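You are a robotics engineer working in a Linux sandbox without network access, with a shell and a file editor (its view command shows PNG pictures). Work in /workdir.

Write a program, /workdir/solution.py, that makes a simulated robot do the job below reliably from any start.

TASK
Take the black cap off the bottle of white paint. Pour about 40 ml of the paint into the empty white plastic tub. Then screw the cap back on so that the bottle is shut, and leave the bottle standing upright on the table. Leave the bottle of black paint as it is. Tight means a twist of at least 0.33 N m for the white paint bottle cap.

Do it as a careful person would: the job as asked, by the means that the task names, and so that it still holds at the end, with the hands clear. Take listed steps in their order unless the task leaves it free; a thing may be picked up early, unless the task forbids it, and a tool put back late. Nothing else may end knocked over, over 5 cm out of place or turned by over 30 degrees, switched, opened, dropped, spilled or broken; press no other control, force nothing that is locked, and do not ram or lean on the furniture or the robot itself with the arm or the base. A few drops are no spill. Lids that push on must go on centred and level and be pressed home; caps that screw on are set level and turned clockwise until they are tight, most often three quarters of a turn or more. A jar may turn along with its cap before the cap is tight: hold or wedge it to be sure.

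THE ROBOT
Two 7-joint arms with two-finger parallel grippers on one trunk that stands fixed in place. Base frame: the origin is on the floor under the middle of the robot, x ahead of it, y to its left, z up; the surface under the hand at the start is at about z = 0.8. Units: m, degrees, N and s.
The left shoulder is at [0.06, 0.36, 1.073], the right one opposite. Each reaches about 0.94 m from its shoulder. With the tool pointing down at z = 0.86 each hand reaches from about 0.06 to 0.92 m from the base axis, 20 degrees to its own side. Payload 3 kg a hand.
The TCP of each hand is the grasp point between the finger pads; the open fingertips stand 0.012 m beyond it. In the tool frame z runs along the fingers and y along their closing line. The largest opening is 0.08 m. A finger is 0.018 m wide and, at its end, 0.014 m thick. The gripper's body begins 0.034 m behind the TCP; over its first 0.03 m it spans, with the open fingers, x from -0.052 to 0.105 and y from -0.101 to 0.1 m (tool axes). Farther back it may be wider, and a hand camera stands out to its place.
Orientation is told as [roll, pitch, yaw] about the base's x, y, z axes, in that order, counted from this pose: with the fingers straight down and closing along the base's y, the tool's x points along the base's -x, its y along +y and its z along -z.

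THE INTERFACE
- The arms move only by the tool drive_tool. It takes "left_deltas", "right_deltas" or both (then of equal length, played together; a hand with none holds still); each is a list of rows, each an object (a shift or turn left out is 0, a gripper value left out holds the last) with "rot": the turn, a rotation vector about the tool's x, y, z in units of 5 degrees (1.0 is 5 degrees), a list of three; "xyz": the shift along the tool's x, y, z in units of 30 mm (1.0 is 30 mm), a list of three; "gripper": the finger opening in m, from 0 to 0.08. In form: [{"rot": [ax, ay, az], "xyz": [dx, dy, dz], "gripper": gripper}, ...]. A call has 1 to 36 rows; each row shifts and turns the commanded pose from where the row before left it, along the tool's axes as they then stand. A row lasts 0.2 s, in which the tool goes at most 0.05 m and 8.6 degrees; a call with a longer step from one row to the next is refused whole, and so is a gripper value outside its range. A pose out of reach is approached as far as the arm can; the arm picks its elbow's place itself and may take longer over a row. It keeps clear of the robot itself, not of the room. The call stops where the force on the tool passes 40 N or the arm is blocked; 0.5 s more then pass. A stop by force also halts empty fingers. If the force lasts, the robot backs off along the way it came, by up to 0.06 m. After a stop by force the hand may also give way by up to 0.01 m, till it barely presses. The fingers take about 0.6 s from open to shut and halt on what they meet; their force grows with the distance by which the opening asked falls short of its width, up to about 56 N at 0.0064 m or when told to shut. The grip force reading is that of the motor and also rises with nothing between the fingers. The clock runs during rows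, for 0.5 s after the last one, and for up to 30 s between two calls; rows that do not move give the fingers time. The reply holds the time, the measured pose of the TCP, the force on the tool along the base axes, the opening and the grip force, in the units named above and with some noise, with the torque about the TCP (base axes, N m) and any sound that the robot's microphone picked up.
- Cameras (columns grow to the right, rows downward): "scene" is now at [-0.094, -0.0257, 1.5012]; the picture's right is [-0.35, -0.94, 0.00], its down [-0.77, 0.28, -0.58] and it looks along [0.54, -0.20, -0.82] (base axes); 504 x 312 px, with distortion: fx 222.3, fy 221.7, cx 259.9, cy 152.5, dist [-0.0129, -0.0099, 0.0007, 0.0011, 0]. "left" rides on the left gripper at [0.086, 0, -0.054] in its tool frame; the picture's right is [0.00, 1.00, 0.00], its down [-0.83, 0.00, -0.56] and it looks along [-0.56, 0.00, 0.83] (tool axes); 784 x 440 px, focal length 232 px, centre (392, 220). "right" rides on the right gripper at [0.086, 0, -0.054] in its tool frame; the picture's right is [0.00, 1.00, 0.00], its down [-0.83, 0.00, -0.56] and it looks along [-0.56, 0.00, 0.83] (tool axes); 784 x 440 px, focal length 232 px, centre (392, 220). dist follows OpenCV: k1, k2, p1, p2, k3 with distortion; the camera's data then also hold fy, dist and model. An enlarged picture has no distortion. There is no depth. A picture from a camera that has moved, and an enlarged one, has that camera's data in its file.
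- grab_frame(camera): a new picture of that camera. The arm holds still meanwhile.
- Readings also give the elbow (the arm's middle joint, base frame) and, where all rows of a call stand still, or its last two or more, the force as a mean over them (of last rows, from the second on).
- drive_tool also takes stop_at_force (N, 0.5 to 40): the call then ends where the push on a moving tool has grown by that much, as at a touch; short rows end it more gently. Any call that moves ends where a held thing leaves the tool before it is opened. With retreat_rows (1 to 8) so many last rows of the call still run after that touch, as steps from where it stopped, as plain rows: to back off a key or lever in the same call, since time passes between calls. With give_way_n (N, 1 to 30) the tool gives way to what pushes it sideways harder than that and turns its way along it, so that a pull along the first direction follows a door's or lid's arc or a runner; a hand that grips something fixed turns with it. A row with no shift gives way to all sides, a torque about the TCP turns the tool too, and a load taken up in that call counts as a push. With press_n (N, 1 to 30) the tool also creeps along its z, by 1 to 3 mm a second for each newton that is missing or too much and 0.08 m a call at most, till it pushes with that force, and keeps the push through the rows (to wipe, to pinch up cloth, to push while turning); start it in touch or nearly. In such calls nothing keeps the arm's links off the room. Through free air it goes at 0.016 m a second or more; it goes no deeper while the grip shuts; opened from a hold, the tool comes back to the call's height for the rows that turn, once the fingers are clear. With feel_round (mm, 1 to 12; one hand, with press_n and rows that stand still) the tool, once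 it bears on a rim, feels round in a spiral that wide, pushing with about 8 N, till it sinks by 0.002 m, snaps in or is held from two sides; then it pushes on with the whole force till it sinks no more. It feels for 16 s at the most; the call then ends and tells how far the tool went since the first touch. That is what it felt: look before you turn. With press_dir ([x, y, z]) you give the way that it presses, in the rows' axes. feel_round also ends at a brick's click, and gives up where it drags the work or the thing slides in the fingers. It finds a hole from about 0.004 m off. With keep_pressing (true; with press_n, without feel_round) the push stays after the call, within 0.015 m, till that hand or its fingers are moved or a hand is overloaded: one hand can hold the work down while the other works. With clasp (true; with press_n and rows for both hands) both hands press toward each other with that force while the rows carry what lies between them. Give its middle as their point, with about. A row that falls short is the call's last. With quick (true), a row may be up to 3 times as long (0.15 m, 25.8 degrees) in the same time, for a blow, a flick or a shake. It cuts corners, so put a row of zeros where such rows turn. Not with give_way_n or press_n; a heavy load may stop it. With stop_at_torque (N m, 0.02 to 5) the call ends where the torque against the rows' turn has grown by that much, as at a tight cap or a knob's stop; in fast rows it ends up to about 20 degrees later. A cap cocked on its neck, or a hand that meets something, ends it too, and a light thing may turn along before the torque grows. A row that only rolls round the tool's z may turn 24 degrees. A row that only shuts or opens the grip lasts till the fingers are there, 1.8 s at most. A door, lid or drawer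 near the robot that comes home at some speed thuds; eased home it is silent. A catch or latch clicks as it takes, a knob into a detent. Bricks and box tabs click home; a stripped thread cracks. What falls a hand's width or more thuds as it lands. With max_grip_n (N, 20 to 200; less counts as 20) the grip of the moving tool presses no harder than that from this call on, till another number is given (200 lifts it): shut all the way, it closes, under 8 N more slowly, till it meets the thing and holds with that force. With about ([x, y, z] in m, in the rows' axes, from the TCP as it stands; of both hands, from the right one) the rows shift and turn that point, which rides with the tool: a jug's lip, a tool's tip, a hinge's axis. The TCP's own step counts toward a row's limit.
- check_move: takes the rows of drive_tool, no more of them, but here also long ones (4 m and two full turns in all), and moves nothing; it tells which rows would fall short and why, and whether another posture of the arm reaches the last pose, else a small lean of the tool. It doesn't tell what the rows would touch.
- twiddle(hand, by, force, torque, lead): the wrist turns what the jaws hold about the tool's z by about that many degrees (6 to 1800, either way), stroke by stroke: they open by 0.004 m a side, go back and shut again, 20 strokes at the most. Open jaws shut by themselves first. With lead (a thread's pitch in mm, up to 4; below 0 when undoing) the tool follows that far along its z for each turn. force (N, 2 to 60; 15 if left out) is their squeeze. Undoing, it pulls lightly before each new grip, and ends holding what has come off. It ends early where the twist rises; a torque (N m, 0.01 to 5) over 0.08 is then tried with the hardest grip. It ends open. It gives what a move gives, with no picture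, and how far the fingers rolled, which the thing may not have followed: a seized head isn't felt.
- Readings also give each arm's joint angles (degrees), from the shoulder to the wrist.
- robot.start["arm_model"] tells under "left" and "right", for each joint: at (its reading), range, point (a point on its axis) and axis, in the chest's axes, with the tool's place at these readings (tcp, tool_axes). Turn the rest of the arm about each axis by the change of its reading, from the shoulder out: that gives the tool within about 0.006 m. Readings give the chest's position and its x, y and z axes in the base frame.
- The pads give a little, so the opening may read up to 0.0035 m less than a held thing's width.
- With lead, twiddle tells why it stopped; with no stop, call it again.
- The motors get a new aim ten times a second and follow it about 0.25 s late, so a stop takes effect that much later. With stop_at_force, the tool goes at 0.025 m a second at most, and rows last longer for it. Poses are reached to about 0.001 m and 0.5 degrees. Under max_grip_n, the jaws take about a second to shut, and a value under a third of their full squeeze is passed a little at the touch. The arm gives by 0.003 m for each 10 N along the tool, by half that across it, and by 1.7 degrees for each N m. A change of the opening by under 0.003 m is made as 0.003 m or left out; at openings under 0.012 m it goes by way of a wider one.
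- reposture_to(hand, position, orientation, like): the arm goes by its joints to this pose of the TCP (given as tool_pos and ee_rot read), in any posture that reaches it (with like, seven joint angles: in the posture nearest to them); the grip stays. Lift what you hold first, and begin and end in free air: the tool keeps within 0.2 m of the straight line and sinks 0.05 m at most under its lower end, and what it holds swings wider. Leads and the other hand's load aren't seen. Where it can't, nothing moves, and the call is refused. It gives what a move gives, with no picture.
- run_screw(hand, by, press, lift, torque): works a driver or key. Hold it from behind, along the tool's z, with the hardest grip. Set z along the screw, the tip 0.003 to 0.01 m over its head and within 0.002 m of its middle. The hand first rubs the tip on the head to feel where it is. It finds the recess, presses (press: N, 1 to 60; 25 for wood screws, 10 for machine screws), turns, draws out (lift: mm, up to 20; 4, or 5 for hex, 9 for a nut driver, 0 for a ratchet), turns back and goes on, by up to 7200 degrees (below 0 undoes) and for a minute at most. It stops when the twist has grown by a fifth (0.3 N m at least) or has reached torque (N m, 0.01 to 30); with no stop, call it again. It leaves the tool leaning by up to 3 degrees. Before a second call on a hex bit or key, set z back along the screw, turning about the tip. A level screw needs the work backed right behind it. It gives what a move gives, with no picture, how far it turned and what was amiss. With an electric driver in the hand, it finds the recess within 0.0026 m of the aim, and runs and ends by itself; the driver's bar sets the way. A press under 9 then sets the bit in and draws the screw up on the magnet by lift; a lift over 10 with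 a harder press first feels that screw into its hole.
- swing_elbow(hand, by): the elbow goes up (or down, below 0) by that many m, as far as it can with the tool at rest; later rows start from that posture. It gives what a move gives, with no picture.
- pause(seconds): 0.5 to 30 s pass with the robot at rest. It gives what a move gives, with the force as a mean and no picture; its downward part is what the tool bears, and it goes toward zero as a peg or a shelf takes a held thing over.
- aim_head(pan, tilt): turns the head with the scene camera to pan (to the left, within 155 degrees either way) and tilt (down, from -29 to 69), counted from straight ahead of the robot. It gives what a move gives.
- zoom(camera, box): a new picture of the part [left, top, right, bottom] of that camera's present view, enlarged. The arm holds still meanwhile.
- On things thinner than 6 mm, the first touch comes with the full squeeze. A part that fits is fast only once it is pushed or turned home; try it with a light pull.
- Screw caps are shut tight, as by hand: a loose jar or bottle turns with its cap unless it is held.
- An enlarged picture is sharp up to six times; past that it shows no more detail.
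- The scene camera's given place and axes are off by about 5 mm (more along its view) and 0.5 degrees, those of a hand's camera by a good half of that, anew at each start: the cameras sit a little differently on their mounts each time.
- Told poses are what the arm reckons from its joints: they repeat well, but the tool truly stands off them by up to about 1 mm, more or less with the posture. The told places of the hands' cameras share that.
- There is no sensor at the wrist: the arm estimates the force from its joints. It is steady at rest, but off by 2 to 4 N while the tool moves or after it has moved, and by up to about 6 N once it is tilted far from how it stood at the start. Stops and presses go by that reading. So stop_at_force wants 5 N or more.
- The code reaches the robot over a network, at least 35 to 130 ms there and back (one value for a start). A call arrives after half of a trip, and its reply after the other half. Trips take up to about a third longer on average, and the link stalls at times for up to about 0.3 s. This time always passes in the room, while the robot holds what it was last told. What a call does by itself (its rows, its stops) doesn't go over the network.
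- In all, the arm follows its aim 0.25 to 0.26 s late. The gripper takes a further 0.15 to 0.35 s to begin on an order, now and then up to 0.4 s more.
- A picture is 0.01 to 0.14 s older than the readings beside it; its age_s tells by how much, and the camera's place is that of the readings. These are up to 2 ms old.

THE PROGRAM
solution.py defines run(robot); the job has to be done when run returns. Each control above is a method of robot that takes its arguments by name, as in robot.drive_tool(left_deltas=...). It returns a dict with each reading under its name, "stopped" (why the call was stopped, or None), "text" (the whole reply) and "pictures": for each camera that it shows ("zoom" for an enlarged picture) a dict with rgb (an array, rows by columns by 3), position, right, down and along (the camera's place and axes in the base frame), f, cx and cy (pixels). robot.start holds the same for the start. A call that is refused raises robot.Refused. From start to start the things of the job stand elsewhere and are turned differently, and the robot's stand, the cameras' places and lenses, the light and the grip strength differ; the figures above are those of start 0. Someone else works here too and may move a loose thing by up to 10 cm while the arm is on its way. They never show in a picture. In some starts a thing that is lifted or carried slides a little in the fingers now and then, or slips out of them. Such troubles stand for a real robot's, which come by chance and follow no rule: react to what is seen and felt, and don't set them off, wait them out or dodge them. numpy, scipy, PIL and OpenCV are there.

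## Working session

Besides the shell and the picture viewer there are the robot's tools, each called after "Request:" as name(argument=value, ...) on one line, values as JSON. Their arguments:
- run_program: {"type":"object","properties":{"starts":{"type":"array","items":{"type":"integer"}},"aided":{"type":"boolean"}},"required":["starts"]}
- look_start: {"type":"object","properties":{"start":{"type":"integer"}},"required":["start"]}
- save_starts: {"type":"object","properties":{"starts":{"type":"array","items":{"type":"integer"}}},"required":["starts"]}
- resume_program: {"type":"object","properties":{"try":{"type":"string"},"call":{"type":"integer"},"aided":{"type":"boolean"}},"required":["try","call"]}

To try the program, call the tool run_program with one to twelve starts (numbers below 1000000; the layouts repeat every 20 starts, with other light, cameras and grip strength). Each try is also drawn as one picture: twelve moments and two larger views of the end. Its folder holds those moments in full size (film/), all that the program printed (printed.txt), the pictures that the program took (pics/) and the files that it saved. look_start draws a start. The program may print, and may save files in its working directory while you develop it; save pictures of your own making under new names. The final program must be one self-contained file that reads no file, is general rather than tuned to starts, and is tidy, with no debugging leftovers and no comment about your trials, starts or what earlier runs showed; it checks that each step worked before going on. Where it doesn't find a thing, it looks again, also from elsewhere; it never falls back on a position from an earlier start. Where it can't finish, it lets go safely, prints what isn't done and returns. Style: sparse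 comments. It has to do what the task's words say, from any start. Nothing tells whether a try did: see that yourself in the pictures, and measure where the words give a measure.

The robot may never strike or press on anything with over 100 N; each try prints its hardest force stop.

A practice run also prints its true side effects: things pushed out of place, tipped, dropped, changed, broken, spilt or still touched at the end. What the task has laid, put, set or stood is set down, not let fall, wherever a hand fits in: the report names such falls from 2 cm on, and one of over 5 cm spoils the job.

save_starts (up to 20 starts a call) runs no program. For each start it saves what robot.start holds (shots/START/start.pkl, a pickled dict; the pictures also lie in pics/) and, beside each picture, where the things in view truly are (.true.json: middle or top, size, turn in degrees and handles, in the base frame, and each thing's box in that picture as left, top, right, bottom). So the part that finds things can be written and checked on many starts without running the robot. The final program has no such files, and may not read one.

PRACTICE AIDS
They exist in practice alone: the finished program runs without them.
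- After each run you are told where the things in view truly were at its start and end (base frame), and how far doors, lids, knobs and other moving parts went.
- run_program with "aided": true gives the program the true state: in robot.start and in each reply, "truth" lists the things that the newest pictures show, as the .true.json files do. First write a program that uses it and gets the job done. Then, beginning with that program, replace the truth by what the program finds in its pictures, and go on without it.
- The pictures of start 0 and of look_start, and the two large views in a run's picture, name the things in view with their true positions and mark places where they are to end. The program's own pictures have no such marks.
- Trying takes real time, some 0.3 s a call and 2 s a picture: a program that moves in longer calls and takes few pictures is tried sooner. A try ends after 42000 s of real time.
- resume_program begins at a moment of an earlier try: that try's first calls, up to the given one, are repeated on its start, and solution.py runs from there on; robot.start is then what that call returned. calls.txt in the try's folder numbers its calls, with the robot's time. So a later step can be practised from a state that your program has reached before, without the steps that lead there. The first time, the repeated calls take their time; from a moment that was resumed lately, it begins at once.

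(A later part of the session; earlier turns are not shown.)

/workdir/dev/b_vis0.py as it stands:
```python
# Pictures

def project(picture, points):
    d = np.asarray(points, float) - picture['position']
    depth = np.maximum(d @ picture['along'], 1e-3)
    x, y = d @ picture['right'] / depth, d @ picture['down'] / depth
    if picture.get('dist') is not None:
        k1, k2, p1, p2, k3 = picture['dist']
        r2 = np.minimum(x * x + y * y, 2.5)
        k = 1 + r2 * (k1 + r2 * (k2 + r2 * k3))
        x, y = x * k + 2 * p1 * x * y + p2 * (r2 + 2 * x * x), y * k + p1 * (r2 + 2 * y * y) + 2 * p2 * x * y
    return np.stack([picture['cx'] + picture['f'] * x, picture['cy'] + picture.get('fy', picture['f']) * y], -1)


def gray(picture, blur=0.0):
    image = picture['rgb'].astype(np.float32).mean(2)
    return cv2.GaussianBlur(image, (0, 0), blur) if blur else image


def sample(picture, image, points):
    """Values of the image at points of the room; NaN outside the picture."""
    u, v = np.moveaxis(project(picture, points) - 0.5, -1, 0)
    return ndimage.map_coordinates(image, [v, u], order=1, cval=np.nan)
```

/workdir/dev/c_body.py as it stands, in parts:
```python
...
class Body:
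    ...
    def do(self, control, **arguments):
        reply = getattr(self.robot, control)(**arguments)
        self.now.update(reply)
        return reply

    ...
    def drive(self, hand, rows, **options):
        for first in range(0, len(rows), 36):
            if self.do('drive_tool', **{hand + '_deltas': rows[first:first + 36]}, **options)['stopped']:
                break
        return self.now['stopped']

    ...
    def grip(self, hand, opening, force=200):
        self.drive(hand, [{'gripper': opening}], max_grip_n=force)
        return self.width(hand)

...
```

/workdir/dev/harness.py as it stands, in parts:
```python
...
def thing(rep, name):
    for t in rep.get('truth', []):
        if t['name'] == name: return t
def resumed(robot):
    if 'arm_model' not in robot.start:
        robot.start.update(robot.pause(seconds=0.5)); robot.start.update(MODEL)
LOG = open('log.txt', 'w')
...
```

```bash
cd /workdir; for s in 3 6 7 1008; do echo == $s; cut -c1-200 runs/011_start$s/log.txt; done
```

```text
== 3
grasp 18.4 w 0.0297 0.08 g 30.3 0.2 tle/l [ 0  0 77] t0 y5 cap/l [0 0 3] t0 y5 dp [  70.1  554.5 -194.8] F [1.1, -1.3, 1.0] Tz 0.09  
lift2 19.2 w 0.0297 0.08 g 30.5 0.0 tle/l [ 0  0 77] t0 y5 cap/l [0 0 3] t0 y5 dp [  69.8  553.9 -174.9] F [0.6, -0.7, -1.3] Tz -0.04  
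lift 21.2 w 0.0297 0.08 g 30.8 0.2 tle/l [ 0  0 77] t0 y5 cap/l [0 0 4] t0 y5 dp [ 69.8 554.2  19.7] F [0.6, 0.2, -2.1] Tz -0.15  
station 24.6 w 0.0297 0.08 g 30.4 0.0 tle/l [ 0 -1 78] t0 y5 cap/l [0 0 4] t0 y5 dp [2.000e-01 4.198e+02 2.440e+01] F [-0.4, 0.2, -1.3] Tz -0.09  
pre 27.2 w 0.0297 0.08 g 30.9 0.1 tle/l [ 0  0 78] t0 y5 cap/l [0 0 4] t0 y5 dp [ -0.4 119.4  94.4] F [-0.2, -0.4, -1.5] Tz -0.11  
held 33.0 w 0.0297 0.0495 g 31.1 38.4 tle/r [-16   0   0] t0 y5 cap/l [0 0 4] t0 y5 dp [ 0.3 -0.2 94. ] F [-0.9, -0.2, -1.1] Tz -0.15  
open 34.4 w 0.0498 0.0495 g 0.1 37.8 tle/r [-16   0  -1] t0 y5 cap/l [0 0 5] t0 y5 dp [ 0.4 -0.1 94.7] F [-0.5, 0.0, 0.9] Tz -0.15  
wound 40.1 w 0.0498 0.0495 g 0.0 38.4 tle/r [-17   0  -1] t0 y5 cap/l [0 1 3] t0 y5 dp [ 0.8  1.  93.1] F [0.6, -1.6, -0.4] Tz -0.07  
shut 41.6 w 0.0293 0.0495 g 68.0 38.9 tle/r [-17   0   0] t0 y5 cap/l [0 0 4] t0 y5 dp [ 0.4  0.3 93.5] F [-0.2, -1.3, 0.3] Tz -0.16  
un0 44.2 w 0.0293 0.0485 g 68.6 37.9 tle/r [-17   0   0] t0 y15 cap/l [0 0 3] t0 y55 dp [ 0.   0.6 94.1] F [-0.3, -0.4, 2.4] Tz 0.01  
un1 45.8 w 0.0293 0.0485 g 67.9 37.8 tle/r [-17   0   0] t0 y15 cap/l [0 0 4] t0 y105 dp [ 0.2  0.6 94.8] F [-0.5, -0.9, 1.9] Tz -0.07  
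un2 47.5 w 0.0293 0.0485 g 68.4 37.9 tle/r [-17   0   0] t0 y15 cap/l [0 0 4] t0 y155 dp [-0.1  0.7 95.4] F [0.2, -1.0, 1.6] Tz 0.09  
un3 49.1 w 0.0293 0.0485 g 67.7 38.3 tle/r [-16   0   0] t0 y15 cap/l [0 0 4] t0 y-155 dp [ 0.1  0.6 95.8] F [-0.3, 0.8, 3.5] Tz 0.17  
un4 50.7 w 0.0293 0.0485 g 68.6 37.7 tle/r [-17   1   0] t0 y15 cap/l [-1  0  4] t0 y-105 dp [-0.1  0.3 96.6] F [0.4, 0.2, 2.5] Tz -0.2  
un5 52.3 w 0.0293 0.0485 g 67.5 38.2 tle/r [-17   0   0] t0 y15 cap/l [ 0 -1  4] t0 y-55 dp [ 0.3  0.2 96.9] F [0.4, -0.1, 2.5] Tz -0.06  
pull 54.7 w 0.0293 0.0485 g 68.3 38.0 tle/r [-17   0   0] t0 y15 cap/l [-1  0  4] t0 y-55 dp [  0.7   0.6 116.6] F [1.8, -0.1, 0.2] Tz -0.09  
off 56.3 w 0.0293 0.0485 g 68.0 38.3 tle/r [-17   0   0] t0 y15 cap/l [0 0 4] t0 y-55 dp [  0.3   0.3 126.7] F [-0.4, -1.2, -0.8] Tz 0.02  
away 59.0 w 0.0293 0.0485 g 68.5 38.0 tle/r [-17   0   0] t0 y15 cap/l [0 0 4] t0 y-55 dp [ -2.  200.3 173.8] F [1.0, -0.2, 1.0] Tz 0.04  
35 63.8 w 0.0293 0.0485 g 68.4 37.6 tle/r [-17   0   0] t35 y12 cap/l [0 0 4] t0 y-55 dp [-42.9 442.6 260.6] F [0.7, -0.1, 0.4] Tz 0.17  
watch 66.6 w 0.0293 0.0485 g 67.9 37.9 tle/r [-17   0   0] t35 y12 cap/l [0 0 3] t31 y-106 dp [ -4.8 181.3  73.4] F [-0.3, 0.2, 0.6] Tz -0.1  
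station 75.7 w 0.0293 0.0485 g 68.2 37.8 tle/r [-17   1   0] t0 y15 cap/l [0 0 3] t0 y-55 dp [ -1.1 200.6 173.8] F [-1.2, 0.2, -0.1] Tz -0.06  
above 79.7 w 0.0293 0.0485 g 67.7 37.6 tle/r [-17   0   0] t0 y15 cap/l [0 0 3] t1 y-55 dp [  0.3   0.5 126.4] F [-1.5, -0.7, 0.0] Tz -0.15  
touch 84.0 w 0.0293 0.0485 g 68.2 37.7 tle/r [-16   1   1] t0 y15 cap/l [0 0 3] t0 y-55 dp [ 0.2  0.7 96.7] F [-0.6, -0.8, 5.2] Tz -0.02  
on0 87.0 w 0.0293 0.0485 g 68.4 37.3 tle/r [-17   1   1] t0 y15 cap/l [0 0 3] t0 y-105 dp [ 0.2  0.7 96. ] F [-1.9, 0.5, 5.5] Tz 0.15  
on1 89.6 w 0.0293 0.0485 g 68.1 37.8 tle/r [-17   0   1] t0 y15 cap/l [0 0 4] t0 y-155 dp [ 0.1  0.8 95.5] F [-0.8, 0.0, 3.0] Tz 0.19  
on2 92.2 w 0.0293 0.0485 g 68.2 37.5 tle/r [-17   0   1] t0 y15 cap/l [0 0 4] t0 y155 dp [-0.1  0.6 95.2] F [-0.5, 1.2, 4.8] Tz 0.16  
on3 94.8 w 0.0293 0.0485 g 68.2 37.6 tle/r [-17   0   0] t0 y15 cap/l [0 0 4] t0 y105 dp [-0.1  0.8 94.7] F [-0.6, 0.7, 4.9] Tz 0.05  
on4 97.4 w 0.0293 0.0485 g 68.2 37.5 tle/r [-17   1   1] t0 y15 cap/l [0 0 4] t0 y55 dp [ 0.1  1.1 94.2] F [-0.3, 0.3, 4.6] Tz 0.11  
on5 99.7 w 0.0293 0.0485 g 67.7 37.4 tle/r [-17   0   1] t0 y13 cap/l [0 0 4] t0 y32 dp [ 0.   0.9 93.9] F [-0.1, 0.4, 3.1] Tz 0.24 stopped in row 6 (left hand): the torque grew by the amount asked; t
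pause 101.3 w 0.0293 0.0485 g 67.8 37.9 tle/r [-17   0   1] t0 y13 cap/l [0 0 4] t0 y32 dp [ 0.   0.9 93.8] F [0.2, -0.4, 1.7] Tz 0.3  
open 102.6 w 0.0503 0.0485 g 0.1 37.2 tle/r [-17   0   1] t0 y14 cap/l [0 0 4] t0 y33 dp [ 0.   0.9 94.1] F [0.1, -0.6, 1.8] Tz 0.04  
== 6
grasp 19.7 w 0.03 0.0799 g 32.9 0.2 tle/l [ 1  0 77] t0 y10 cap/l [0 0 3] t0 y10 dp [ 173.1  671.3 -194.8] F [-1.0, 1.7, -0.5] Tz 0.13  
lift2 20.6 w 0.03 0.0799 g 33.2 0.0 tle/l [ 1  1 77] t0 y10 cap/l [0 0 3] t0 y10 dp [ 172.5  672.3 -175. ] F [-0.9, 2.0, -3.4] Tz 0.06  
lift 22.5 w 0.03 0.0799 g 33.1 0.1 tle/l [ 0  0 78] t0 y10 cap/l [0 1 4] t0 y10 dp [173.2 670.7  20.5] F [0.2, 1.2, -4.4] Tz -0.01  
station 26.0 w 0.03 0.0799 g 32.8 0.1 tle/l [ 1  0 78] t1 y10 cap/l [0 0 3] t1 y10 dp [-1.000e-01  4.196e+02  2.440e+01] F [0.2, 1.9, -3.7] Tz -0.04  
pre 28.6 w 0.03 0.0799 g 33.3 0.0 tle/l [ 1  0 78] t1 y10 cap/l [0 1 3] t1 y10 dp [  0.  119.5  94.4] F [0.3, 2.1, -3.6] Tz -0.03  
held 34.8 w 0.03 0.0492 g 32.9 38.8 tle/r [-17   0   0] t0 y10 cap/l [0 0 3] t0 y10 dp [ 0.1 -0.3 94.4] F [1.2, 2.2, -3.3] Tz -0.02  
open 36.1 w 0.0498 0.0492 g 0.1 38.2 tle/r [-17   0   0] t0 y10 cap/l [0 0 5] t0 y10 dp [ 0.1 -0.3 95. ] F [1.1, 1.2, -1.2] Tz -0.03  
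wound 40.1 w 0.0498 0.0492 g 0.0 39.0 tle/r [-17   0   0] t0 y10 cap/l [0 0 4] t0 y10 dp [ 0.4  0.1 94.3] F [-0.9, -0.1, -2.3] Tz -0.12  
shut 41.5 w 0.0297 0.0492 g 66.9 38.1 tle/r [-17   0   0] t1 y10 cap/l [0 0 3] t1 y10 dp [ 0.2 -0.1 93.8] F [-0.8, 0.3, -2.0] Tz -0.12  
un0 44.0 w 0.0297 0.0488 g 66.7 36.2 tle/r [-18   0   0] t0 y15 cap/l [0 0 3] t0 y60 dp [ 0.4  0.  94.5] F [-1.3, 1.9, 1.2] Tz 0.08  
un1 45.6 w 0.0297 0.0488 g 67.0 35.5 tle/r [-17   0   0] t0 y15 cap/l [0 0 3] t0 y110 dp [-0.2  0.  95. ] F [-0.8, 1.2, 0.8] Tz -0.03  
un2 47.3 w 0.0297 0.0488 g 67.1 35.9 tle/r [-18   0   0] t0 y15 cap/l [0 0 3] t0 y160 dp [ 0.2 -0.1 95.5] F [-1.4, -1.0, -0.3] Tz -0.03  
un3 48.8 w 0.0297 0.0488 g 66.9 35.4 tle/r [-17   0   0] t0 y15 cap/l [0 0 3] t0 y-150 dp [ 0.2 -0.3 96.1] F [-1.5, -0.6, 1.4] Tz 0.04  
un4 50.4 w 0.0297 0.0488 g 67.4 35.5 tle/r [-18   0   0] t0 y15 cap/l [-1  0  3] t0 y-100 dp [ 0.3 -0.7 96.8] F [0.9, -0.3, 0.2] Tz 0.12  
un5 52.0 w 0.0297 0.0488 g 67.2 35.5 tle/r [-17   0   0] t0 y15 cap/l [0 0 4] t1 y-50 dp [ 0.2  0.1 97.2] F [0.5, -0.8, -1.2] Tz -0.01  
pull 54.3 w 0.0297 0.0488 g 67.1 35.8 tle/r [-18   0   0] t0 y15 cap/l [-1 -1  3] t1 y-50 dp [1.000e-01 8.000e-01 1.167e+02] F [-1.6, 1.8, -3.3] Tz -0.09  
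off 56.6 w 0.0297 0.0488 g 67.4 36.0 tle/r [-18   0   0] t0 y15 cap/l [ 0 -1  3] t1 y-50 dp [0.00e+00 1.00e-01 1.27e+02] F [-0.3, 1.0, -1.2] Tz -0.08  
away 59.1 w 0.0294 0.0488 g 67.1 35.2 tle/r [-18   0   0] t0 y15 cap/l [0 0 3] t1 y-54 dp [ -1.  200.9 173.9] F [0.6, 0.7, -1.2] Tz -0.06  
35 63.2 w 0.0294 0.0488 g 66.9 35.8 tle/r [-18   0   0] t35 y27 cap/l [0 0 3] t1 y-54 dp [-77.9 364.2 260.2] F [-0.2, 1.1, -1.6] Tz -0.08  
watch 65.8 w 0.0294 0.0488 g 66.4 35.8 tle/r [-17   0   0] t35 y27 cap/l [-1  0  6] t32 y-106 dp [-35.6 178.   74.1] F [-0.4, 0.8, -0.1] Tz -0.09  
station 74.4 w 0.029 0.0488 g 66.8 35.7 tle/r [-17   0   0] t0 y15 cap/l [-1  0  5] t0 y-60 dp [  1.9 200.9 174.4] F [-0.5, 1.5, -1.6] Tz 0.06  
above 77.6 w 0.029 0.0488 g 67.5 35.7 tle/r [-17   0   0] t0 y15 cap/l [0 0 5] t0 y-60 dp [  0.5   0.  127.5] F [0.1, 0.7, -0.3] Tz -0.02  
touch 83.1 w 0.029 0.0488 g 67.2 35.4 tle/r [-17   0   0] t1 y15 cap/l [-1  0  5] t1 y-60 dp [ 0.6 -1.1 99.2] F [-1.8, 0.9, -1.4] Tz 0.06 stopped in row 12 (left hand): the force on the tool changed b
on0 85.7 w 0.029 0.0488 g 67.0 35.8 tle/r [-17   0   0] t1 y15 cap/l [-1  0  5] t1 y-110 dp [ 0.3 -0.3 98.2] F [-2.6, 0.5, 3.6] Tz -0.01  
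on1 88.2 w 0.029 0.0488 g 67.1 35.7 tle/r [-17   0   0] t1 y15 cap/l [-1  0  5] t1 y-160 dp [ 0.3 -0.2 97.7] F [-2.0, 2.8, 6.1] Tz -0.05  
on2 90.8 w 0.029 0.0488 g 67.0 35.7 tle/r [-17   0   0] t1 y15 cap/l [0 0 5] t1 y151 dp [ 0.6  0.1 97.1] F [-2.3, 2.5, 5.2] Tz 0.17  
on3 93.4 w 0.029 0.0488 g 67.3 35.4 tle/r [-17  -1   0] t1 y15 cap/l [0 0 5] t0 y100 dp [ 1.  -0.5 96.6] F [-2.0, 2.1, 5.3] Tz 0.17  
on4 95.9 w 0.029 0.0488 g 67.1 35.4 tle/r [-17  -1   0] t1 y15 cap/l [ 0 -1  5] t0 y51 dp [ 1.1 -0.3 96. ] F [-1.2, 0.2, 5.8] Tz 0.1  
on5 97.3 w 0.029 0.0488 g 67.0 35.8 tle/r [-17   0   0] t1 y15 cap/l [0 0 5] t1 y37 dp [ 1.1 -0.7 95.9] F [0.1, 0.8, 0.7] Tz -0.42 stopped in row 4 (left hand): the torque grew by the amount asked; th
pause 98.9 w 0.029 0.0488 g 66.9 35.8 tle/r [-17   0   0] t1 y15 cap/l [0 0 5] t1 y37 dp [ 1.2 -0.7 95.9] F [0.2, 0.2, -1.0] Tz -0.56  
open 100.3 w 0.0502 0.0488 g 0.0 35.7 tle/r [-17   0   0] t1 y14 cap/l [-1  0  5] t1 y36 dp [ 0.9 -0.7 95.9] F [1.1, -0.2, -1.0] Tz -0.08  
== 7
grasp 18.8 w 0.0298 0.08 g 36.6 0.0 tle/l [ 0  1 76] t0 y139 cap/l [0 1 2] t0 y139 dp [ 102.   698.9 -195.4] F [-0.1, 0.2, 0.2] Tz -0.1  
lift2 19.6 w 0.0298 0.08 g 36.1 0.2 tle/l [ 0  1 77] t0 y139 cap/l [0 0 3] t0 y139 dp [ 100.8  699.8 -174. ] F [0.4, -1.0, -1.7] Tz -0.11  
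lift 21.5 w 0.0298 0.08 g 36.5 0.0 tle/l [ 0  1 76] t0 y139 cap/l [0 0 3] t0 y139 dp [102.1 699.3  19.4] F [0.3, 0.2, -2.2] Tz 0.09  
station 25.6 w 0.0298 0.08 g 36.2 0.0 tle/l [ 0  1 77] t0 y139 cap/l [0 1 3] t0 y139 dp [ -0.5 420.1  23.6] F [0.7, 0.2, -1.5] Tz -0.16  
pre 28.2 w 0.0298 0.08 g 36.2 0.1 tle/l [ 0  1 76] t0 y139 cap/l [0 0 3] t0 y139 dp [  1.  120.8  93.2] F [0.5, 0.4, -1.7] Tz -0.03  
held 32.5 w 0.0298 0.049 g 36.6 35.0 tle/r [-17   0   0] t0 y139 cap/l [0 1 3] t0 y139 dp [ 0.1 -0.2 93.2] F [0.9, 0.3, -1.9] Tz -0.07  
open 33.9 w 0.0499 0.049 g 0.0 35.2 tle/r [-16   0   0] t0 y139 cap/l [0 1 4] t0 y139 dp [ 0.1 -0.2 93.7] F [0.7, 0.2, 0.4] Tz -0.09  
wound 39.3 w 0.0499 0.049 g 0.0 34.6 tle/r [-17   0   0] t0 y139 cap/l [-1 -1  4] t0 y139 dp [-0.2 -0.7 93.9] F [0.3, 0.5, -0.1] Tz -0.16  
shut 41.1 w 0.0294 0.049 g 61.3 34.6 tle/r [-17   0   0] t0 y139 cap/l [0 0 4] t0 y139 dp [-0.2 -0.7 94.1] F [0.6, 0.6, -0.2] Tz -0.15  
un0 43.7 w 0.0294 0.049 g 62.0 34.6 tle/r [-16   0   0] t0 y139 cap/l [0 0 4] t0 y-171 dp [ 0.1 -0.6 94.5] F [0.9, -0.9, 1.5] Tz 0.02  
un1 45.2 w 0.0294 0.049 g 61.5 35.0 tle/r [-17   0   1] t1 y139 cap/l [0 0 4] t0 y-121 dp [ 0.4 -0.3 95.2] F [-0.1, 1.6, 0.6] Tz -0.07  
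un2 46.8 w 0.0294 0.049 g 61.2 34.5 tle/r [-16   0   0] t0 y138 cap/l [0 0 4] t0 y-71 dp [ 0.   0.2 95.8] F [0.5, 0.5, 1.9] Tz -0.03  
un3 48.5 w 0.0294 0.049 g 62.0 35.2 tle/r [-17   0   1] t0 y138 cap/l [-1  0  4] t0 y-21 dp [-0.4  0.2 96.4] F [1.0, 0.3, 2.2] Tz -0.09  
un4 50.0 w 0.0294 0.049 g 61.7 34.5 tle/r [-17   0   1] t0 y138 cap/l [-1  1  4] t0 y29 dp [-0.6  0.  97.1] F [-0.1, 0.5, 2.3] Tz -0.1  
un5 51.6 w 0.0294 0.049 g 61.4 34.9 tle/r [-16   0   1] t0 y138 cap/l [-1  0  4] t0 y79 dp [-0.2  0.1 97. ] F [0.2, 0.1, 0.9] Tz 0.07  
pull 54.0 w 0.0294 0.049 g 62.4 34.9 tle/r [-17   0   1] t0 y138 cap/l [-1  0  4] t0 y78 dp [ -0.2   0.3 116.6] F [1.0, -0.6, -0.3] Tz -0.07  
off 55.5 w 0.0294 0.049 g 62.2 34.8 tle/r [-17   0   1] t0 y138 cap/l [0 0 4] t0 y78 dp [ -0.2  -0.4 127.1] F [1.4, -0.3, 0.1] Tz -0.03  
away 58.0 w 0.0294 0.049 g 62.1 35.1 tle/r [-17   0   1] t0 y138 cap/l [0 0 4] t0 y78 dp [ -0.9 199.8 173.9] F [0.9, -0.7, -0.5] Tz -0.14  
35 62.6 w 0.0294 0.049 g 61.6 35.2 tle/r [-16   0   1] t35 y99 cap/l [0 0 4] t0 y78 dp [-135.5  405.9  261.9] F [0.2, -0.7, -0.2] Tz -0.04  
watch 65.4 w 0.0294 0.049 g 61.4 35.2 tle/r [-17   0   0] t35 y99 cap/l [-1  0  4] t32 y38 dp [ 34.3 156.4  75.5] F [1.3, 0.8, -0.7] Tz -0.19  
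station 74.3 w 0.0294 0.049 g 61.4 34.4 tle/r [-17   0   0] t0 y138 cap/l [0 0 4] t0 y78 dp [  1.2 200.7 173.7] F [0.9, 0.4, -0.1] Tz -0.18  
above 76.7 w 0.0294 0.049 g 61.5 34.9 tle/r [-17   0   0] t0 y138 cap/l [-1  0  4] t0 y78 dp [ 7.000e-01 -1.000e-01  1.273e+02] F [0.6, -0.2, 1.3] Tz 0.0  
touch 81.6 w 0.0294 0.049 g 61.7 34.5 tle/r [-16   0   1] t0 y137 cap/l [0 0 3] t0 y79 dp [ 0.2 -0.2 97. ] F [0.7, -0.4, 5.8] Tz -0.15  
on0 84.5 w 0.0294 0.049 g 61.7 34.5 tle/r [-16   0   1] t0 y137 cap/l [-1  0  4] t0 y29 dp [ 0.5  0.2 96.4] F [-0.9, -0.3, 5.0] Tz -0.09  
on1 87.1 w 0.0294 0.049 g 61.5 34.6 tle/r [-16   0   1] t1 y137 cap/l [-1  0  4] t1 y-21 dp [ 0.6  0.2 95.9] F [-0.6, -0.3, 4.9] Tz -0.09  
on2 89.7 w 0.0294 0.049 g 61.8 34.7 tle/r [-16   0   1] t1 y137 cap/l [0 0 4] t1 y-71 dp [ 0.8  0.2 95.5] F [-1.9, 1.7, 5.6] Tz -0.13  
on3 92.2 w 0.0294 0.049 g 61.4 34.1 tle/r [-17   0   1] t1 y137 cap/l [0 0 4] t0 y-121 dp [ 0.7  0.3 95. ] F [0.7, 0.5, 2.8] Tz -0.11  
on4 94.8 w 0.0294 0.049 g 61.7 34.7 tle/r [-16   0   1] t0 y137 cap/l [0 0 4] t0 y-171 dp [ 0.8  0.5 94.2] F [-1.0, 0.1, 4.7] Tz 0.21  
on5 97.3 w 0.0294 0.049 g 61.3 33.6 tle/r [-16   0   1] t0 y133 cap/l [ 0 -1  4] t0 y164 dp [ 0.6  0.2 94. ] F [-0.1, -0.9, 0.5] Tz -0.01 stopped in row 6 (left hand): the torque grew by the amount as
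pause 98.8 w 0.0294 0.049 g 61.5 33.4 tle/r [-16   0   1] t0 y133 cap/l [ 0 -1  4] t0 y164 dp [ 0.5  0.2 94. ] F [0.6, -1.0, -0.9] Tz 0.0  
open 100.0 w 0.0496 0.049 g 0.1 33.7 tle/r [-17   0   1] t0 y133 cap/l [-1  0  4] t0 y164 dp [ 0.8  0.1 94.3] F [0.6, -1.2, -0.4] Tz -0.04  
== 1008
grasp 19.3 w 0.0297 0.08 g 31.9 0.1 tle/l [-1  0 77] t0 y156 cap/l [0 0 3] t0 y156 dp [-132.2  289.6 -195.3] F [-0.3, 0.8, 0.4] Tz -0.06  
lift2 20.1 w 0.0297 0.08 g 31.8 0.1 tle/l [-1  0 77] t0 y156 cap/l [-1  1  3] t0 y156 dp [-132.4  290.  -175.3] F [-1.0, 1.0, -2.5] Tz -0.19  
lift 22.2 w 0.0297 0.08 g 31.8 0.1 tle/l [ 0  1 77] t0 y156 cap/l [0 0 3] t0 y156 dp [-130.6  289.1   20.1] F [-0.8, 0.3, -3.1] Tz 0.02  
station 25.9 w 0.0297 0.08 g 31.8 0.1 tle/l [ 0  1 77] t0 y155 cap/l [1 1 4] t0 y155 dp [  0.8 420.7  24.4] F [-0.8, 0.7, -1.1] Tz -0.07  
pre 28.5 w 0.0297 0.08 g 32.2 0.1 tle/l [ 0  1 77] t0 y155 cap/l [0 1 4] t0 y155 dp [  0.6 119.4  95.4] F [-0.3, 0.3, -1.3] Tz -0.04  
held 32.2 w 0.0297 0.0495 g 32.4 41.0 tle/r [-18  -1   2] t1 y155 cap/l [0 1 4] t1 y155 dp [-0.4  0.9 95. ] F [0.7, 0.6, -1.3] Tz -0.02  
open 33.8 w 0.0497 0.0495 g 0.1 41.7 tle/r [-17  -1   2] t1 y155 cap/l [0 1 4] t1 y155 dp [-0.3  0.9 95.3] F [-0.3, 0.4, 0.6] Tz -0.02  
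wound 39.7 w 0.0497 0.0495 g 0.1 41.5 tle/r [-18  -1   1] t1 y155 cap/l [-2  0  3] t1 y155 dp [ 0.9  0.1 93.8] F [-1.5, -0.2, 0.5] Tz -0.06  
shut 41.7 w 0.0294 0.0495 g 54.4 41.2 tle/r [-18  -1   1] t1 y155 cap/l [-2  0  3] t1 y155 dp [ 0.8  0.1 93.9] F [-1.9, -0.4, 1.1] Tz 0.01  
un0 44.4 w 0.0294 0.0499 g 55.1 43.2 tle/r [-18  -1  -2] t0 y161 cap/l [-1 -1  3] t0 y-154 dp [ 1.2 -1.3 94.7] F [0.1, -3.8, 0.5] Tz 0.03  
un1 46.0 w 0.0294 0.0499 g 54.8 43.7 tle/r [-18   0  -1] t0 y161 cap/l [-1  0  3] t0 y-104 dp [ 0.8 -0.8 95.3] F [0.5, -2.4, 2.0] Tz 0.01  
un2 47.7 w 0.0294 0.0499 g 54.6 43.8 tle/r [-18   0  -1] t0 y161 cap/l [-1 -1  2] t0 y-55 dp [ 0.4 -0.4 95.7] F [0.5, -0.8, 1.6] Tz -0.16  
un3 49.3 w 0.0294 0.0499 g 55.4 43.7 tle/r [-18  -1  -1] t0 y161 cap/l [0 0 3] t0 y-5 dp [ 0.1 -0.8 96.3] F [-1.2, -1.9, 1.3] Tz 0.0  
un4 51.1 w 0.0294 0.0499 g 55.2 43.9 tle/r [-18  -1  -2] t0 y161 cap/l [-1  0  3] t1 y46 dp [-0.1 -1.3 96.9] F [-1.7, -3.6, 3.2] Tz -0.03  
un5 52.7 w 0.0294 0.0501 g 54.7 44.8 tle/r [-18  -1  -1] t0 y161 cap/l [-2  0  3] t1 y95 dp [ 0.5 -1.7 97.5] F [-1.7, -3.8, 2.9] Tz -0.05  
pull 55.1 w 0.0294 0.0501 g 54.6 44.0 tle/r [-19  -1  -2] t0 y161 cap/l [-1  0  2] t1 y95 dp [  0.3   0.7 116.6] F [-1.4, -1.0, -0.1] Tz -0.22  
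off 56.8 w 0.0294 0.0501 g 54.6 44.4 tle/r [-19  -1  -2] t0 y161 cap/l [-1  0  3] t1 y95 dp [  0.   -0.6 127.4] F [-1.6, -1.3, -1.0] Tz -0.06  
away 59.7 w 0.0294 0.0501 g 55.0 45.2 tle/r [-19  -1  -2] t0 y161 cap/l [-2  1  3] t1 y95 dp [-1.000e-01  2.007e+02  1.741e+02] F [-0.5, -1.5, -0.5] Tz -0.1  
35 64.7 w 0.0294 0.0501 g 54.9 45.3 tle/r [-17   0  -2] t35 y164 cap/l [-2  1  2] t1 y95 dp [-42.1 439.9 260.3] F [-1.0, -1.7, -1.6] Tz -0.1  
watch 67.6 w 0.0294 0.0504 g 54.9 45.5 tle/r [-17   0  -2] t35 y164 cap/l [-1 -1  2] t32 y44 dp [ -5.8 180.   74.4] F [-0.2, -0.1, -0.6] Tz -0.01  
station 76.3 w 0.0294 0.0504 g 55.3 46.0 tle/r [-18   0  -1] t0 y161 cap/l [-1  1  3] t1 y95 dp [ -0.7 198.5 176. ] F [-2.0, -1.3, 0.4] Tz -0.1  
above 80.5 w 0.0294 0.0504 g 54.6 45.9 tle/r [-18  -1  -1] t0 y161 cap/l [-1  1  3] t1 y95 dp [  1.1  -0.3 127.7] F [-2.6, -0.9, -0.9] Tz 0.06  
touch 85.7 w 0.0294 0.0504 g 56.0 46.5 tle/r [-17  -1  -1] t0 y161 cap/l [-1  0  3] t1 y95 dp [  0.7  -1.2 106.4] F [-0.2, 0.5, 1.4] Tz 0.11 stopped in row 9 (left hand): the force on the tool changed
on0 88.3 w 0.0294 0.0504 g 54.9 45.7 tle/r [-18  -1  -1] t1 y161 cap/l [-1  1  3] t1 y45 dp [-0.1 -0.8 96.7] F [-2.3, 1.0, 6.5] Tz 0.04  
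on1 91.0 w 0.0294 0.0504 g 54.9 45.0 tle/r [-18  -1  -1] t0 y161 cap/l [0 1 3] t0 y-5 dp [ 0.1 -0.3 96.4] F [-1.2, 0.1, 2.3] Tz 0.09  
on2 93.6 w 0.0294 0.0504 g 55.0 45.7 tle/r [-18  -1  -1] t0 y161 cap/l [-1  0  3] t0 y-55 dp [ 0.7 -0.3 95.9] F [1.0, 1.2, 3.3] Tz -0.12  
on3 96.4 w 0.0294 0.0504 g 54.9 45.9 tle/r [-18  -1  -1] t0 y161 cap/l [-1  0  3] t0 y-104 dp [ 1.3 -0.2 95.2] F [0.8, 1.4, 6.0] Tz -0.06  
on4 99.0 w 0.0294 0.0504 g 54.7 45.8 tle/r [-18  -1  -1] t0 y161 cap/l [-1  0  2] t1 y-155 dp [ 1.4 -0.8 94.6] F [1.9, -1.1, 5.8] Tz 0.03  
on5 102.1 w 0.0294 0.0504 g 55.0 45.5 tle/r [-17  -1  -2] t1 y161 cap/l [-1 -1  3] t1 y158 dp [ 0.8 -1.6 94.1] F [0.4, -0.6, 0.3] Tz -0.16 stopped in row 10 (left hand): the torque grew by the amount 
pause 103.8 w 0.0294 0.0504 g 54.7 45.7 tle/r [-18  -1  -1] t0 y161 cap/l [-2  0  3] t0 y158 dp [ 0.9 -1.7 94. ] F [-0.4, -1.5, 1.4] Tz -0.5  
open 105.0 w 0.0504 0.0504 g 0.0 45.6 tle/r [-18   0  -1] t0 y160 cap/l [-2  0  3] t0 y157 dp [ 1.  -1.8 94. ] F [-0.4, -1.6, 1.0] Tz -0.06  
```

```bash
cd /workdir; for s in 13 2009 30010 411; do echo == $s; grep -E "MOVED|grasp|held|open|wound|un5|pull|touch|on[3-5]|pause" runs/011_start$s/log.txt | cut -c1-220; done
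```

```text
== 13
grasp 19.0 w 0.0295 0.0799 g 30.7 0.0 tle/l [ 0  0 76] t0 y-23 cap/l [0 0 2] t0 y-23 dp [  30.4  368.9 -195.7] F [0.2, 0.4, 0.4] Tz 0.0  
held 31.1 w 0.0295 0.0496 g 30.4 41.2 tle/r [-18  -1   0] t0 y-23 cap/l [0 0 3] t0 y-23 dp [ 0.  -0.2 94.2] F [0.4, 0.7, -2.4] Tz 0.09  
open 32.7 w 0.0496 0.0496 g 0.1 40.9 tle/r [-18  -1   0] t0 y-23 cap/l [0 0 3] t0 y-23 dp [ 0.1 -0.2 94.8] F [0.4, 0.9, -0.4] Tz 0.1  
wound 38.6 w 0.0496 0.0496 g 0.0 40.8 tle/r [-18  -1   0] t0 y-23 cap/l [-1  0  4] t0 y-23 dp [ 0.5  0.  95.3] F [1.6, 0.7, -1.1] Tz 0.0  
un5 51.9 w 0.0294 0.0496 g 54.1 41.1 tle/r [-18   0   0] t0 y-23 cap/l [0 0 4] t0 y-83 dp [-0.2  0.1 98.3] F [1.2, -0.1, -0.5] Tz -0.05  
pull 54.3 w 0.0294 0.0496 g 54.0 40.9 tle/r [-18  -1   0] t0 y-23 cap/l [0 0 3] t0 y-83 dp [  0.    0.5 118. ] F [1.2, -0.6, -3.0] Tz -0.1  
touch 86.9 w 0.0294 0.0493 g 54.3 38.9 tle/r [-18   0   0] t0 y-19 cap/l [0 1 3] t0 y-83 dp [ 0.8  0.  97.9] F [1.0, 0.6, 0.2] Tz -0.03 stopped in row 14 (left hand): the force on the tool changed by as muc 
on3 97.6 w 0.0294 0.0491 g 53.6 37.6 tle/r [-18   0   0] t0 y-17 cap/l [0 0 4] t0 y77 dp [ 0.2  0.1 95.8] F [-0.3, -0.2, 4.0] Tz 0.13  
on4 100.3 w 0.0294 0.0491 g 53.8 38.1 tle/r [-18   0   0] t0 y-18 cap/l [1 0 4] t0 y27 dp [ 0.2  0.5 95.4] F [-0.7, -0.5, 3.9] Tz 0.38  
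on5 102.4 w 0.0294 0.049 g 53.8 37.6 tle/r [-18   0   1] t0 y-19 cap/l [0 0 4] t0 y6 dp [ 0.5  0.6 95.2] F [0.9, -0.7, 0.9] Tz 0.26 stopped in row 6 (left hand): the torque grew by the amount asked; the 
pause 104.0 w 0.0294 0.049 g 53.9 37.7 tle/r [-18  -1   1] t0 y-19 cap/l [0 0 4] t0 y5 dp [ 0.3  0.7 95.2] F [1.0, 0.0, -0.3] Tz 0.19  
open 105.3 w 0.0504 0.049 g 0.0 38.2 tle/r [-18  -1   1] t0 y-19 cap/l [0 0 4] t0 y6 dp [ 0.3  0.8 95.3] F [0.9, 0.2, -0.6] Tz 0.04  
== 2009
grasp 18.3 w 0.0299 0.0799 g 31.9 0.1 tle/l [ 0 -1 77] t0 y-45 cap/l [1 0 3] t0 y-45 dp [ -47.2  303.9 -195.2] F [0.1, 0.5, 1.6] Tz -0.08  
held 32.3 w 0.0299 0.0486 g 31.7 42.2 tle/r [-19   0  -1] t1 y-44 cap/l [1 0 3] t1 y-44 dp [ 0.5 -0.6 95. ] F [-1.3, 0.7, -1.7] Tz -0.04  
open 33.5 w 0.0497 0.0486 g 0.1 42.1 tle/r [-18   0  -2] t1 y-44 cap/l [1 0 4] t1 y-44 dp [ 0.8 -0.7 95.8] F [-1.6, 0.9, -0.1] Tz -0.01  
wound 39.1 w 0.0497 0.0486 g 0.0 42.0 tle/r [-19   0  -2] t1 y-44 cap/l [1 1 2] t1 y-44 dp [ 0.   0.1 94.7] F [-2.0, -0.4, 1.7] Tz -0.01  
un5 51.8 w 0.0302 0.0486 g 54.0 42.1 tle/r [-19  -1  -1] t1 y-45 cap/l [ 0 -1  2] t0 y-104 dp [ 0.1  0.  97.7] F [-0.7, 0.7, 2.5] Tz -0.09  
pull 54.2 w 0.0302 0.0486 g 53.7 41.8 tle/r [-19  -1  -1] t1 y-45 cap/l [1 0 2] t0 y-104 dp [  0.4   0.4 117. ] F [-0.6, 0.8, 0.2] Tz -0.08  
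touch 85.9 w 0.0302 0.0486 g 54.2 42.4 tle/r [-19   0  -2] t1 y-45 cap/l [1 0 2] t1 y-103 dp [ 0.  -0.4 97.2] F [-1.3, -0.6, 6.2] Tz -0.06  
on3 96.3 w 0.0302 0.0486 g 54.2 42.3 tle/r [-18   0  -1] t1 y-45 cap/l [1 0 2] t1 y57 dp [ 0.1 -0.7 95.1] F [-1.5, -0.7, 3.8] Tz 0.01  
on4 98.9 w 0.0302 0.0486 g 54.5 42.2 tle/r [-18  -1  -2] t1 y-45 cap/l [0 0 2] t0 y7 dp [ 0.1 -0.7 94.6] F [-1.9, -1.5, 4.4] Tz 0.03  
on5 100.8 w 0.0302 0.0486 g 53.6 42.4 tle/r [-19   0  -2] t1 y-45 cap/l [0 0 2] t1 y-10 dp [ 0.  -0.5 94.2] F [-0.6, 0.7, 1.5] Tz -0.07 stopped in row 5 (left hand): the torque grew by the amount asked; the 
pause 102.4 w 0.0302 0.0486 g 54.6 41.9 tle/r [-18   0  -2] t1 y-45 cap/l [0 0 2] t1 y-10 dp [ 0.  -0.5 94.2] F [-0.6, 1.2, 0.4] Tz -0.14  
open 103.6 w 0.0504 0.0486 g 0.1 42.0 tle/r [-19   0  -2] t1 y-46 cap/l [0 0 2] t1 y-11 dp [ 0.2 -0.4 94. ] F [-1.0, 1.5, 0.8] Tz -0.05  
== 30010
grasp 17.1 w 0.0299 0.0799 g 31.6 0.0 tle/l [ 0  0 77] t0 y-17 cap/l [1 0 3] t0 y-17 dp [ 103.6  588.7 -194.9] F [0.8, 0.2, 0.6] Tz -0.11  
held 29.6 w 0.0299 0.049 g 31.5 36.8 tle/r [-17   0  -1] t1 y-17 cap/l [0 0 3] t1 y-17 dp [ 0.1  0.1 94.3] F [1.6, 0.0, -0.6] Tz 0.02  
open 31.0 w 0.0499 0.049 g 0.1 36.5 tle/r [-18  -1  -1] t1 y-17 cap/l [0 0 4] t1 y-17 dp [-0.1  0.  94.8] F [0.5, 0.0, 1.3] Tz -0.01  
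wound 36.6 w 0.0499 0.049 g 0.0 36.3 tle/r [-17  -1  -1] t1 y-17 cap/l [0 0 5] t1 y-17 dp [-0.3  0.6 95.1] F [0.5, -0.7, 0.3] Tz 0.04  
un5 49.6 w 0.0295 0.049 g 65.2 35.1 tle/r [-17   0   1] t0 y-15 cap/l [0 0 3] t0 y-77 dp [-0.3  0.4 96.8] F [0.6, 1.3, 1.5] Tz -0.03  
pull 52.0 w 0.0295 0.049 g 65.3 35.8 tle/r [-17   0   0] t0 y-15 cap/l [0 0 4] t0 y-77 dp [ -0.6   0.4 116.7] F [-0.5, 0.7, 0.8] Tz -0.03  
touch 77.9 w 0.0295 0.049 g 65.0 36.0 tle/r [-17   0   0] t0 y-15 cap/l [-1  0  4] t0 y-78 dp [-0.8  0.2 97.1] F [-0.1, 0.2, 1.4] Tz -0.09 stopped in row 13 (left hand): the force on the tool changed by as muc 
on3 88.7 w 0.0295 0.049 g 64.7 35.5 tle/r [-17   0   0] t0 y-15 cap/l [0 0 3] t0 y82 dp [-0.4  0.  94.9] F [0.2, -1.6, 4.4] Tz -0.09  
on4 91.2 w 0.0295 0.049 g 64.9 35.6 tle/r [-17   0   0] t0 y-16 cap/l [0 0 4] t0 y33 dp [-0.6  0.3 94.4] F [0.6, -0.8, 5.6] Tz 0.2  
on5 93.1 w 0.0295 0.049 g 65.0 35.9 tle/r [-17   0   1] t0 y-17 cap/l [0 0 3] t0 y10 dp [-0.4  0.9 94. ] F [0.2, 1.0, 0.4] Tz 0.16 stopped in row 6 (left hand): the torque grew by the amount asked; the 
pause 94.7 w 0.0295 0.049 g 65.1 35.7 tle/r [-17  -1   1] t0 y-17 cap/l [0 0 4] t0 y10 dp [-0.6  1.  94.1] F [0.6, 0.4, -1.1] Tz 0.28  
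open 95.9 w 0.0506 0.049 g 0.2 36.0 tle/r [-17  -1   1] t0 y-17 cap/l [0 0 3] t0 y11 dp [-0.6  1.  93.8] F [0.4, 0.5, -0.2] Tz -0.1  
== 411
grasp 18.5 w 0.0297 0.0799 g 30.1 0.0 tle/l [-1  0 77] t0 y-176 cap/l [0 0 3] t0 y-176 dp [ -52.4  434.9 -195.1] F [-1.3, 2.0, -0.9] Tz 0.04  
held 32.9 w 0.0297 0.0496 g 30.3 36.2 tle/r [-18   0   1] t0 y-176 cap/l [-1  1  3] t0 y-176 dp [ 0.1  0.8 94.7] F [0.1, 1.9, -0.1] Tz -0.04  
open 34.4 w 0.0497 0.0496 g 0.1 36.1 tle/r [-18   0   1] t0 y-176 cap/l [0 1 4] t0 y-176 dp [ 0.5  0.7 95.1] F [1.2, 2.1, 1.2] Tz -0.02  
wound 38.5 w 0.0497 0.0496 g 0.1 35.8 tle/r [-18   0   1] t0 y-176 cap/l [-1 -1  4] t0 y-176 dp [ 0.2  0.1 94.8] F [1.6, 0.5, -0.4] Tz -0.09  
un5 51.4 w 0.0293 0.0503 g 63.2 38.7 tle/r [-18   0  -1] t0 y-170 cap/l [-1  0  3] t0 y125 dp [-0.5 -0.9 97.5] F [-1.6, -0.1, 1.2] Tz -0.11  
pull 53.8 w 0.0293 0.0503 g 62.4 39.7 tle/r [-17   0  -1] t0 y-170 cap/l [0 0 4] t0 y124 dp [1.00e-01 2.00e-01 1.17e+02] F [-1.4, 0.4, -2.4] Tz -0.06  
touch 88.0 w 0.0293 0.0505 g 62.6 40.4 tle/r [-18   0   0] t0 y-170 cap/l [-1 -1  3] t0 y124 dp [-0.9 -1.  97.5] F [1.2, 2.0, 5.3] Tz 0.01  
on3 98.5 w 0.0293 0.0505 g 62.0 40.7 tle/r [-17   0   0] t0 y-170 cap/l [1 0 4] t0 y-75 dp [-0.8 -0.8 95. ] F [-0.6, -0.1, 4.7] Tz 0.0  
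on4 101.1 w 0.0293 0.0505 g 62.2 40.9 tle/r [-17   0   0] t0 y-170 cap/l [0 0 3] t0 y-125 dp [-0.7 -0.8 94.2] F [1.1, -0.1, 3.1] Tz 0.22  
on5 103.2 w 0.0293 0.0505 g 62.5 41.4 tle/r [-17   0  -1] t0 y-171 cap/l [1 0 3] t0 y-148 dp [-0.8 -0.7 94.3] F [0.2, -0.3, 3.0] Tz 0.17 stopped in row 6 (left hand): the torque grew by the amount asked; the 
pause 104.8 w 0.0293 0.0505 g 62.6 41.3 tle/r [-17   0  -1] t0 y-171 cap/l [ 1 -1  3] t0 y-148 dp [-0.6 -0.8 94.3] F [-0.3, 0.7, 2.4] Tz 0.14  
open 105.8 w 0.0503 0.0505 g 0.1 41.6 tle/r [-17   0  -1] t0 y-171 cap/l [ 1 -1  3] t0 y-147 dp [-0.8 -0.7 94.1] F [-1.0, 0.5, 0.5] Tz 0.03  
```

```bash
cd /workdir; for s in 3 7 2009; do echo == $s; cut -c1-150 runs/011_start$s/calls.txt | sed -n '24,40p;68,82p'; done
```

```text
== 3
24 29.1 s drive_tool
25 29.9 s drive_tool
26 30.7 s drive_tool
27 33.0 s drive_tool
28 33.1 s grab_frame
29 33.2 s zoom
30 34.4 s drive_tool
31 34.5 s grab_frame
32 34.6 s zoom
33 37.7 s drive_tool
34 38.5 s drive_tool
35 39.3 s drive_tool
36 40.1 s drive_tool
37 40.2 s grab_frame
38 40.3 s zoom
39 41.6 s drive_tool
40 44.2 s drive_tool
68 80.0 s zoom
69 80.8 s drive_tool
70 84.0 s drive_tool
71 87.0 s drive_tool
72 89.6 s drive_tool
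73 92.2 s drive_tool
74 94.8 s drive_tool
75 97.4 s drive_tool
76 99.7 s drive_tool
77 101.3 s pause
78 102.6 s drive_tool
79 108.6 s drive_tool
80 109.6 s drive_tool
81 110.6 s drive_tool
== 7
24 28.2 s grab_frame
25 30.1 s drive_tool
26 32.5 s drive_tool
27 32.6 s grab_frame
28 32.7 s zoom
29 33.9 s drive_tool
30 33.9 s grab_frame
31 34.0 s zoom
32 37.0 s drive_tool
33 37.7 s drive_tool
34 38.5 s drive_tool
35 39.3 s drive_tool
36 39.3 s grab_frame
37 39.4 s zoom
38 41.1 s drive_tool
39 43.7 s drive_tool
40 45.2 s drive_tool
68 81.6 s drive_tool
69 84.5 s drive_tool
70 87.1 s drive_tool
71 89.7 s drive_tool
72 92.2 s drive_tool
73 94.8 s drive_tool
74 97.3 s drive_tool
75 98.8 s pause
76 100.0 s drive_tool
77 105.9 s drive_tool
78 106.9 s drive_tool
79 107.9 s drive_tool
== 2009
24 27.2 s grab_frame
25 28.9 s drive_tool
26 29.6 s drive_tool
27 30.4 s drive_tool
28 32.3 s drive_tool
29 32.4 s grab_frame
30 32.5 s zoom
31 33.5 s drive_tool
32 33.6 s grab_frame
33 33.7 s zoom
34 36.7 s drive_tool
35 37.5 s drive_tool
36 38.3 s drive_tool
37 39.1 s drive_tool
38 39.3 s grab_frame
39 39.4 s zoom
40 41.1 s drive_tool
68 81.1 s drive_tool
69 81.9 s drive_tool
70 82.7 s drive_tool
71 85.9 s drive_tool
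72 88.5 s drive_tool
73 91.1 s drive_tool
74 93.7 s drive_tool
75 96.3 s drive_tool
76 98.9 s drive_tool
77 100.8 s drive_tool
78 102.4 s pause
79 103.6 s drive_tool
80 109.7 s drive_tool
81 110.9 s drive_tool
82 111.9 s drive_tool
```

```bash
cd /workdir; cat > dev/e9.py <<'EOF'
def run(robot):
    resumed(robot); b = Body(robot)
    def spin(deg, lead=0.0, rate=20, **kw):
        n = int(np.ceil(abs(deg)/rate))
        return b.drive('left', [{'rot': [0, 0, -deg/n/5], 'xyz': [0, 0, -deg/n/360*lead/0.03]}]*n, **kw)
    def show(tag):
        r = b.now; c = thing(r, 'white paint bottle cap'); t = thing(r, 'white paint bottle')
        LOG.write('%s hand %.1f q7 %.1f cap %s bottle %s rel %s TL %s TR %s FL %s FR %s rrot %s wR %s %s\n' % (tag, r['left_ee_rot'][2], r['left_joint angles'][6], c['yaw'], t['yaw'], (c['yaw']-t['yaw']+180) % 360-180, r['left_torque'], r['right_torque'], r['left_contact_force'], r['right_contact_force'], r['right_ee_rot'], r['right_gripper_width'], r['stopped'] or '')); LOG.flush()
    LOG.write(str(thing(b.now, 'white paint bottle cap'))+'\n')
    b.grip('right', 0, 200)
    b.do('pause', seconds=0.5); show('begin')
    for k in range(22):
        spin(-3, 0.0035); show('move'); b.do('pause', seconds=0.5); show('rest')
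        if abs(b.now['left_torque'][2]) > 1.3: break
    for k in range(12):
        spin(3, 0.0035); b.do('pause', seconds=0.5); show('back')
    LOG.write(b.now['text'])
EOF
cat dev/a_geom.py dev/b_vis0.py dev/c_body.py dev/d_plan.py dev/harness.py dev/e9.py > solution.py
```

```text
(no output)
```

Request:
resume_program(try="runs/011_start7", call=73, aided=true)

```text
start 7: the program ran to its end; ended at 159 s after 70 calls; force stops 0; side effects: white bottle is still touched; white bottle/cap is still touched; picture: runs/012_start7/film.png
truly, at the start (base frame, m): white paint bottle middle [0.602, 0.28, 0.878], turned 139.0 degrees; used mixing tub middle [0.689, -0.152, 0.854], turned -87.0 degrees; black paint bottle middle [0.69, -0.313, 0.878], turned -115.0 degrees; white paint bottle cap middle [0.602, 0.28, 0.951], turned 139.0 degrees; black paint bottle cap middle [0.69, -0.313, 0.951], turned -115.0 degrees; empty paper cup middle [0.74, 0.35, 0.839], turned -90.0 degrees
truly, at the end (base frame, m): white paint bottle middle [0.5, 0.001, 1.095], turned 135.0 degrees; used mixing tub middle [0.689, -0.152, 0.854], turned -87.0 degrees; black paint bottle middle [0.69, -0.313, 0.878], turned -115.0 degrees; white paint bottle cap middle [0.5, 0.001, 1.169], turned -161.0 degrees; black paint bottle cap middle [0.69, -0.313, 0.951], turned -115.0 degrees; foam brush middle [0.775, 0.074, 0.809], turned -130.0 degrees; upturned paper cup middle [0.872, 0.014, 0.839], turned 87.0 degrees
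```

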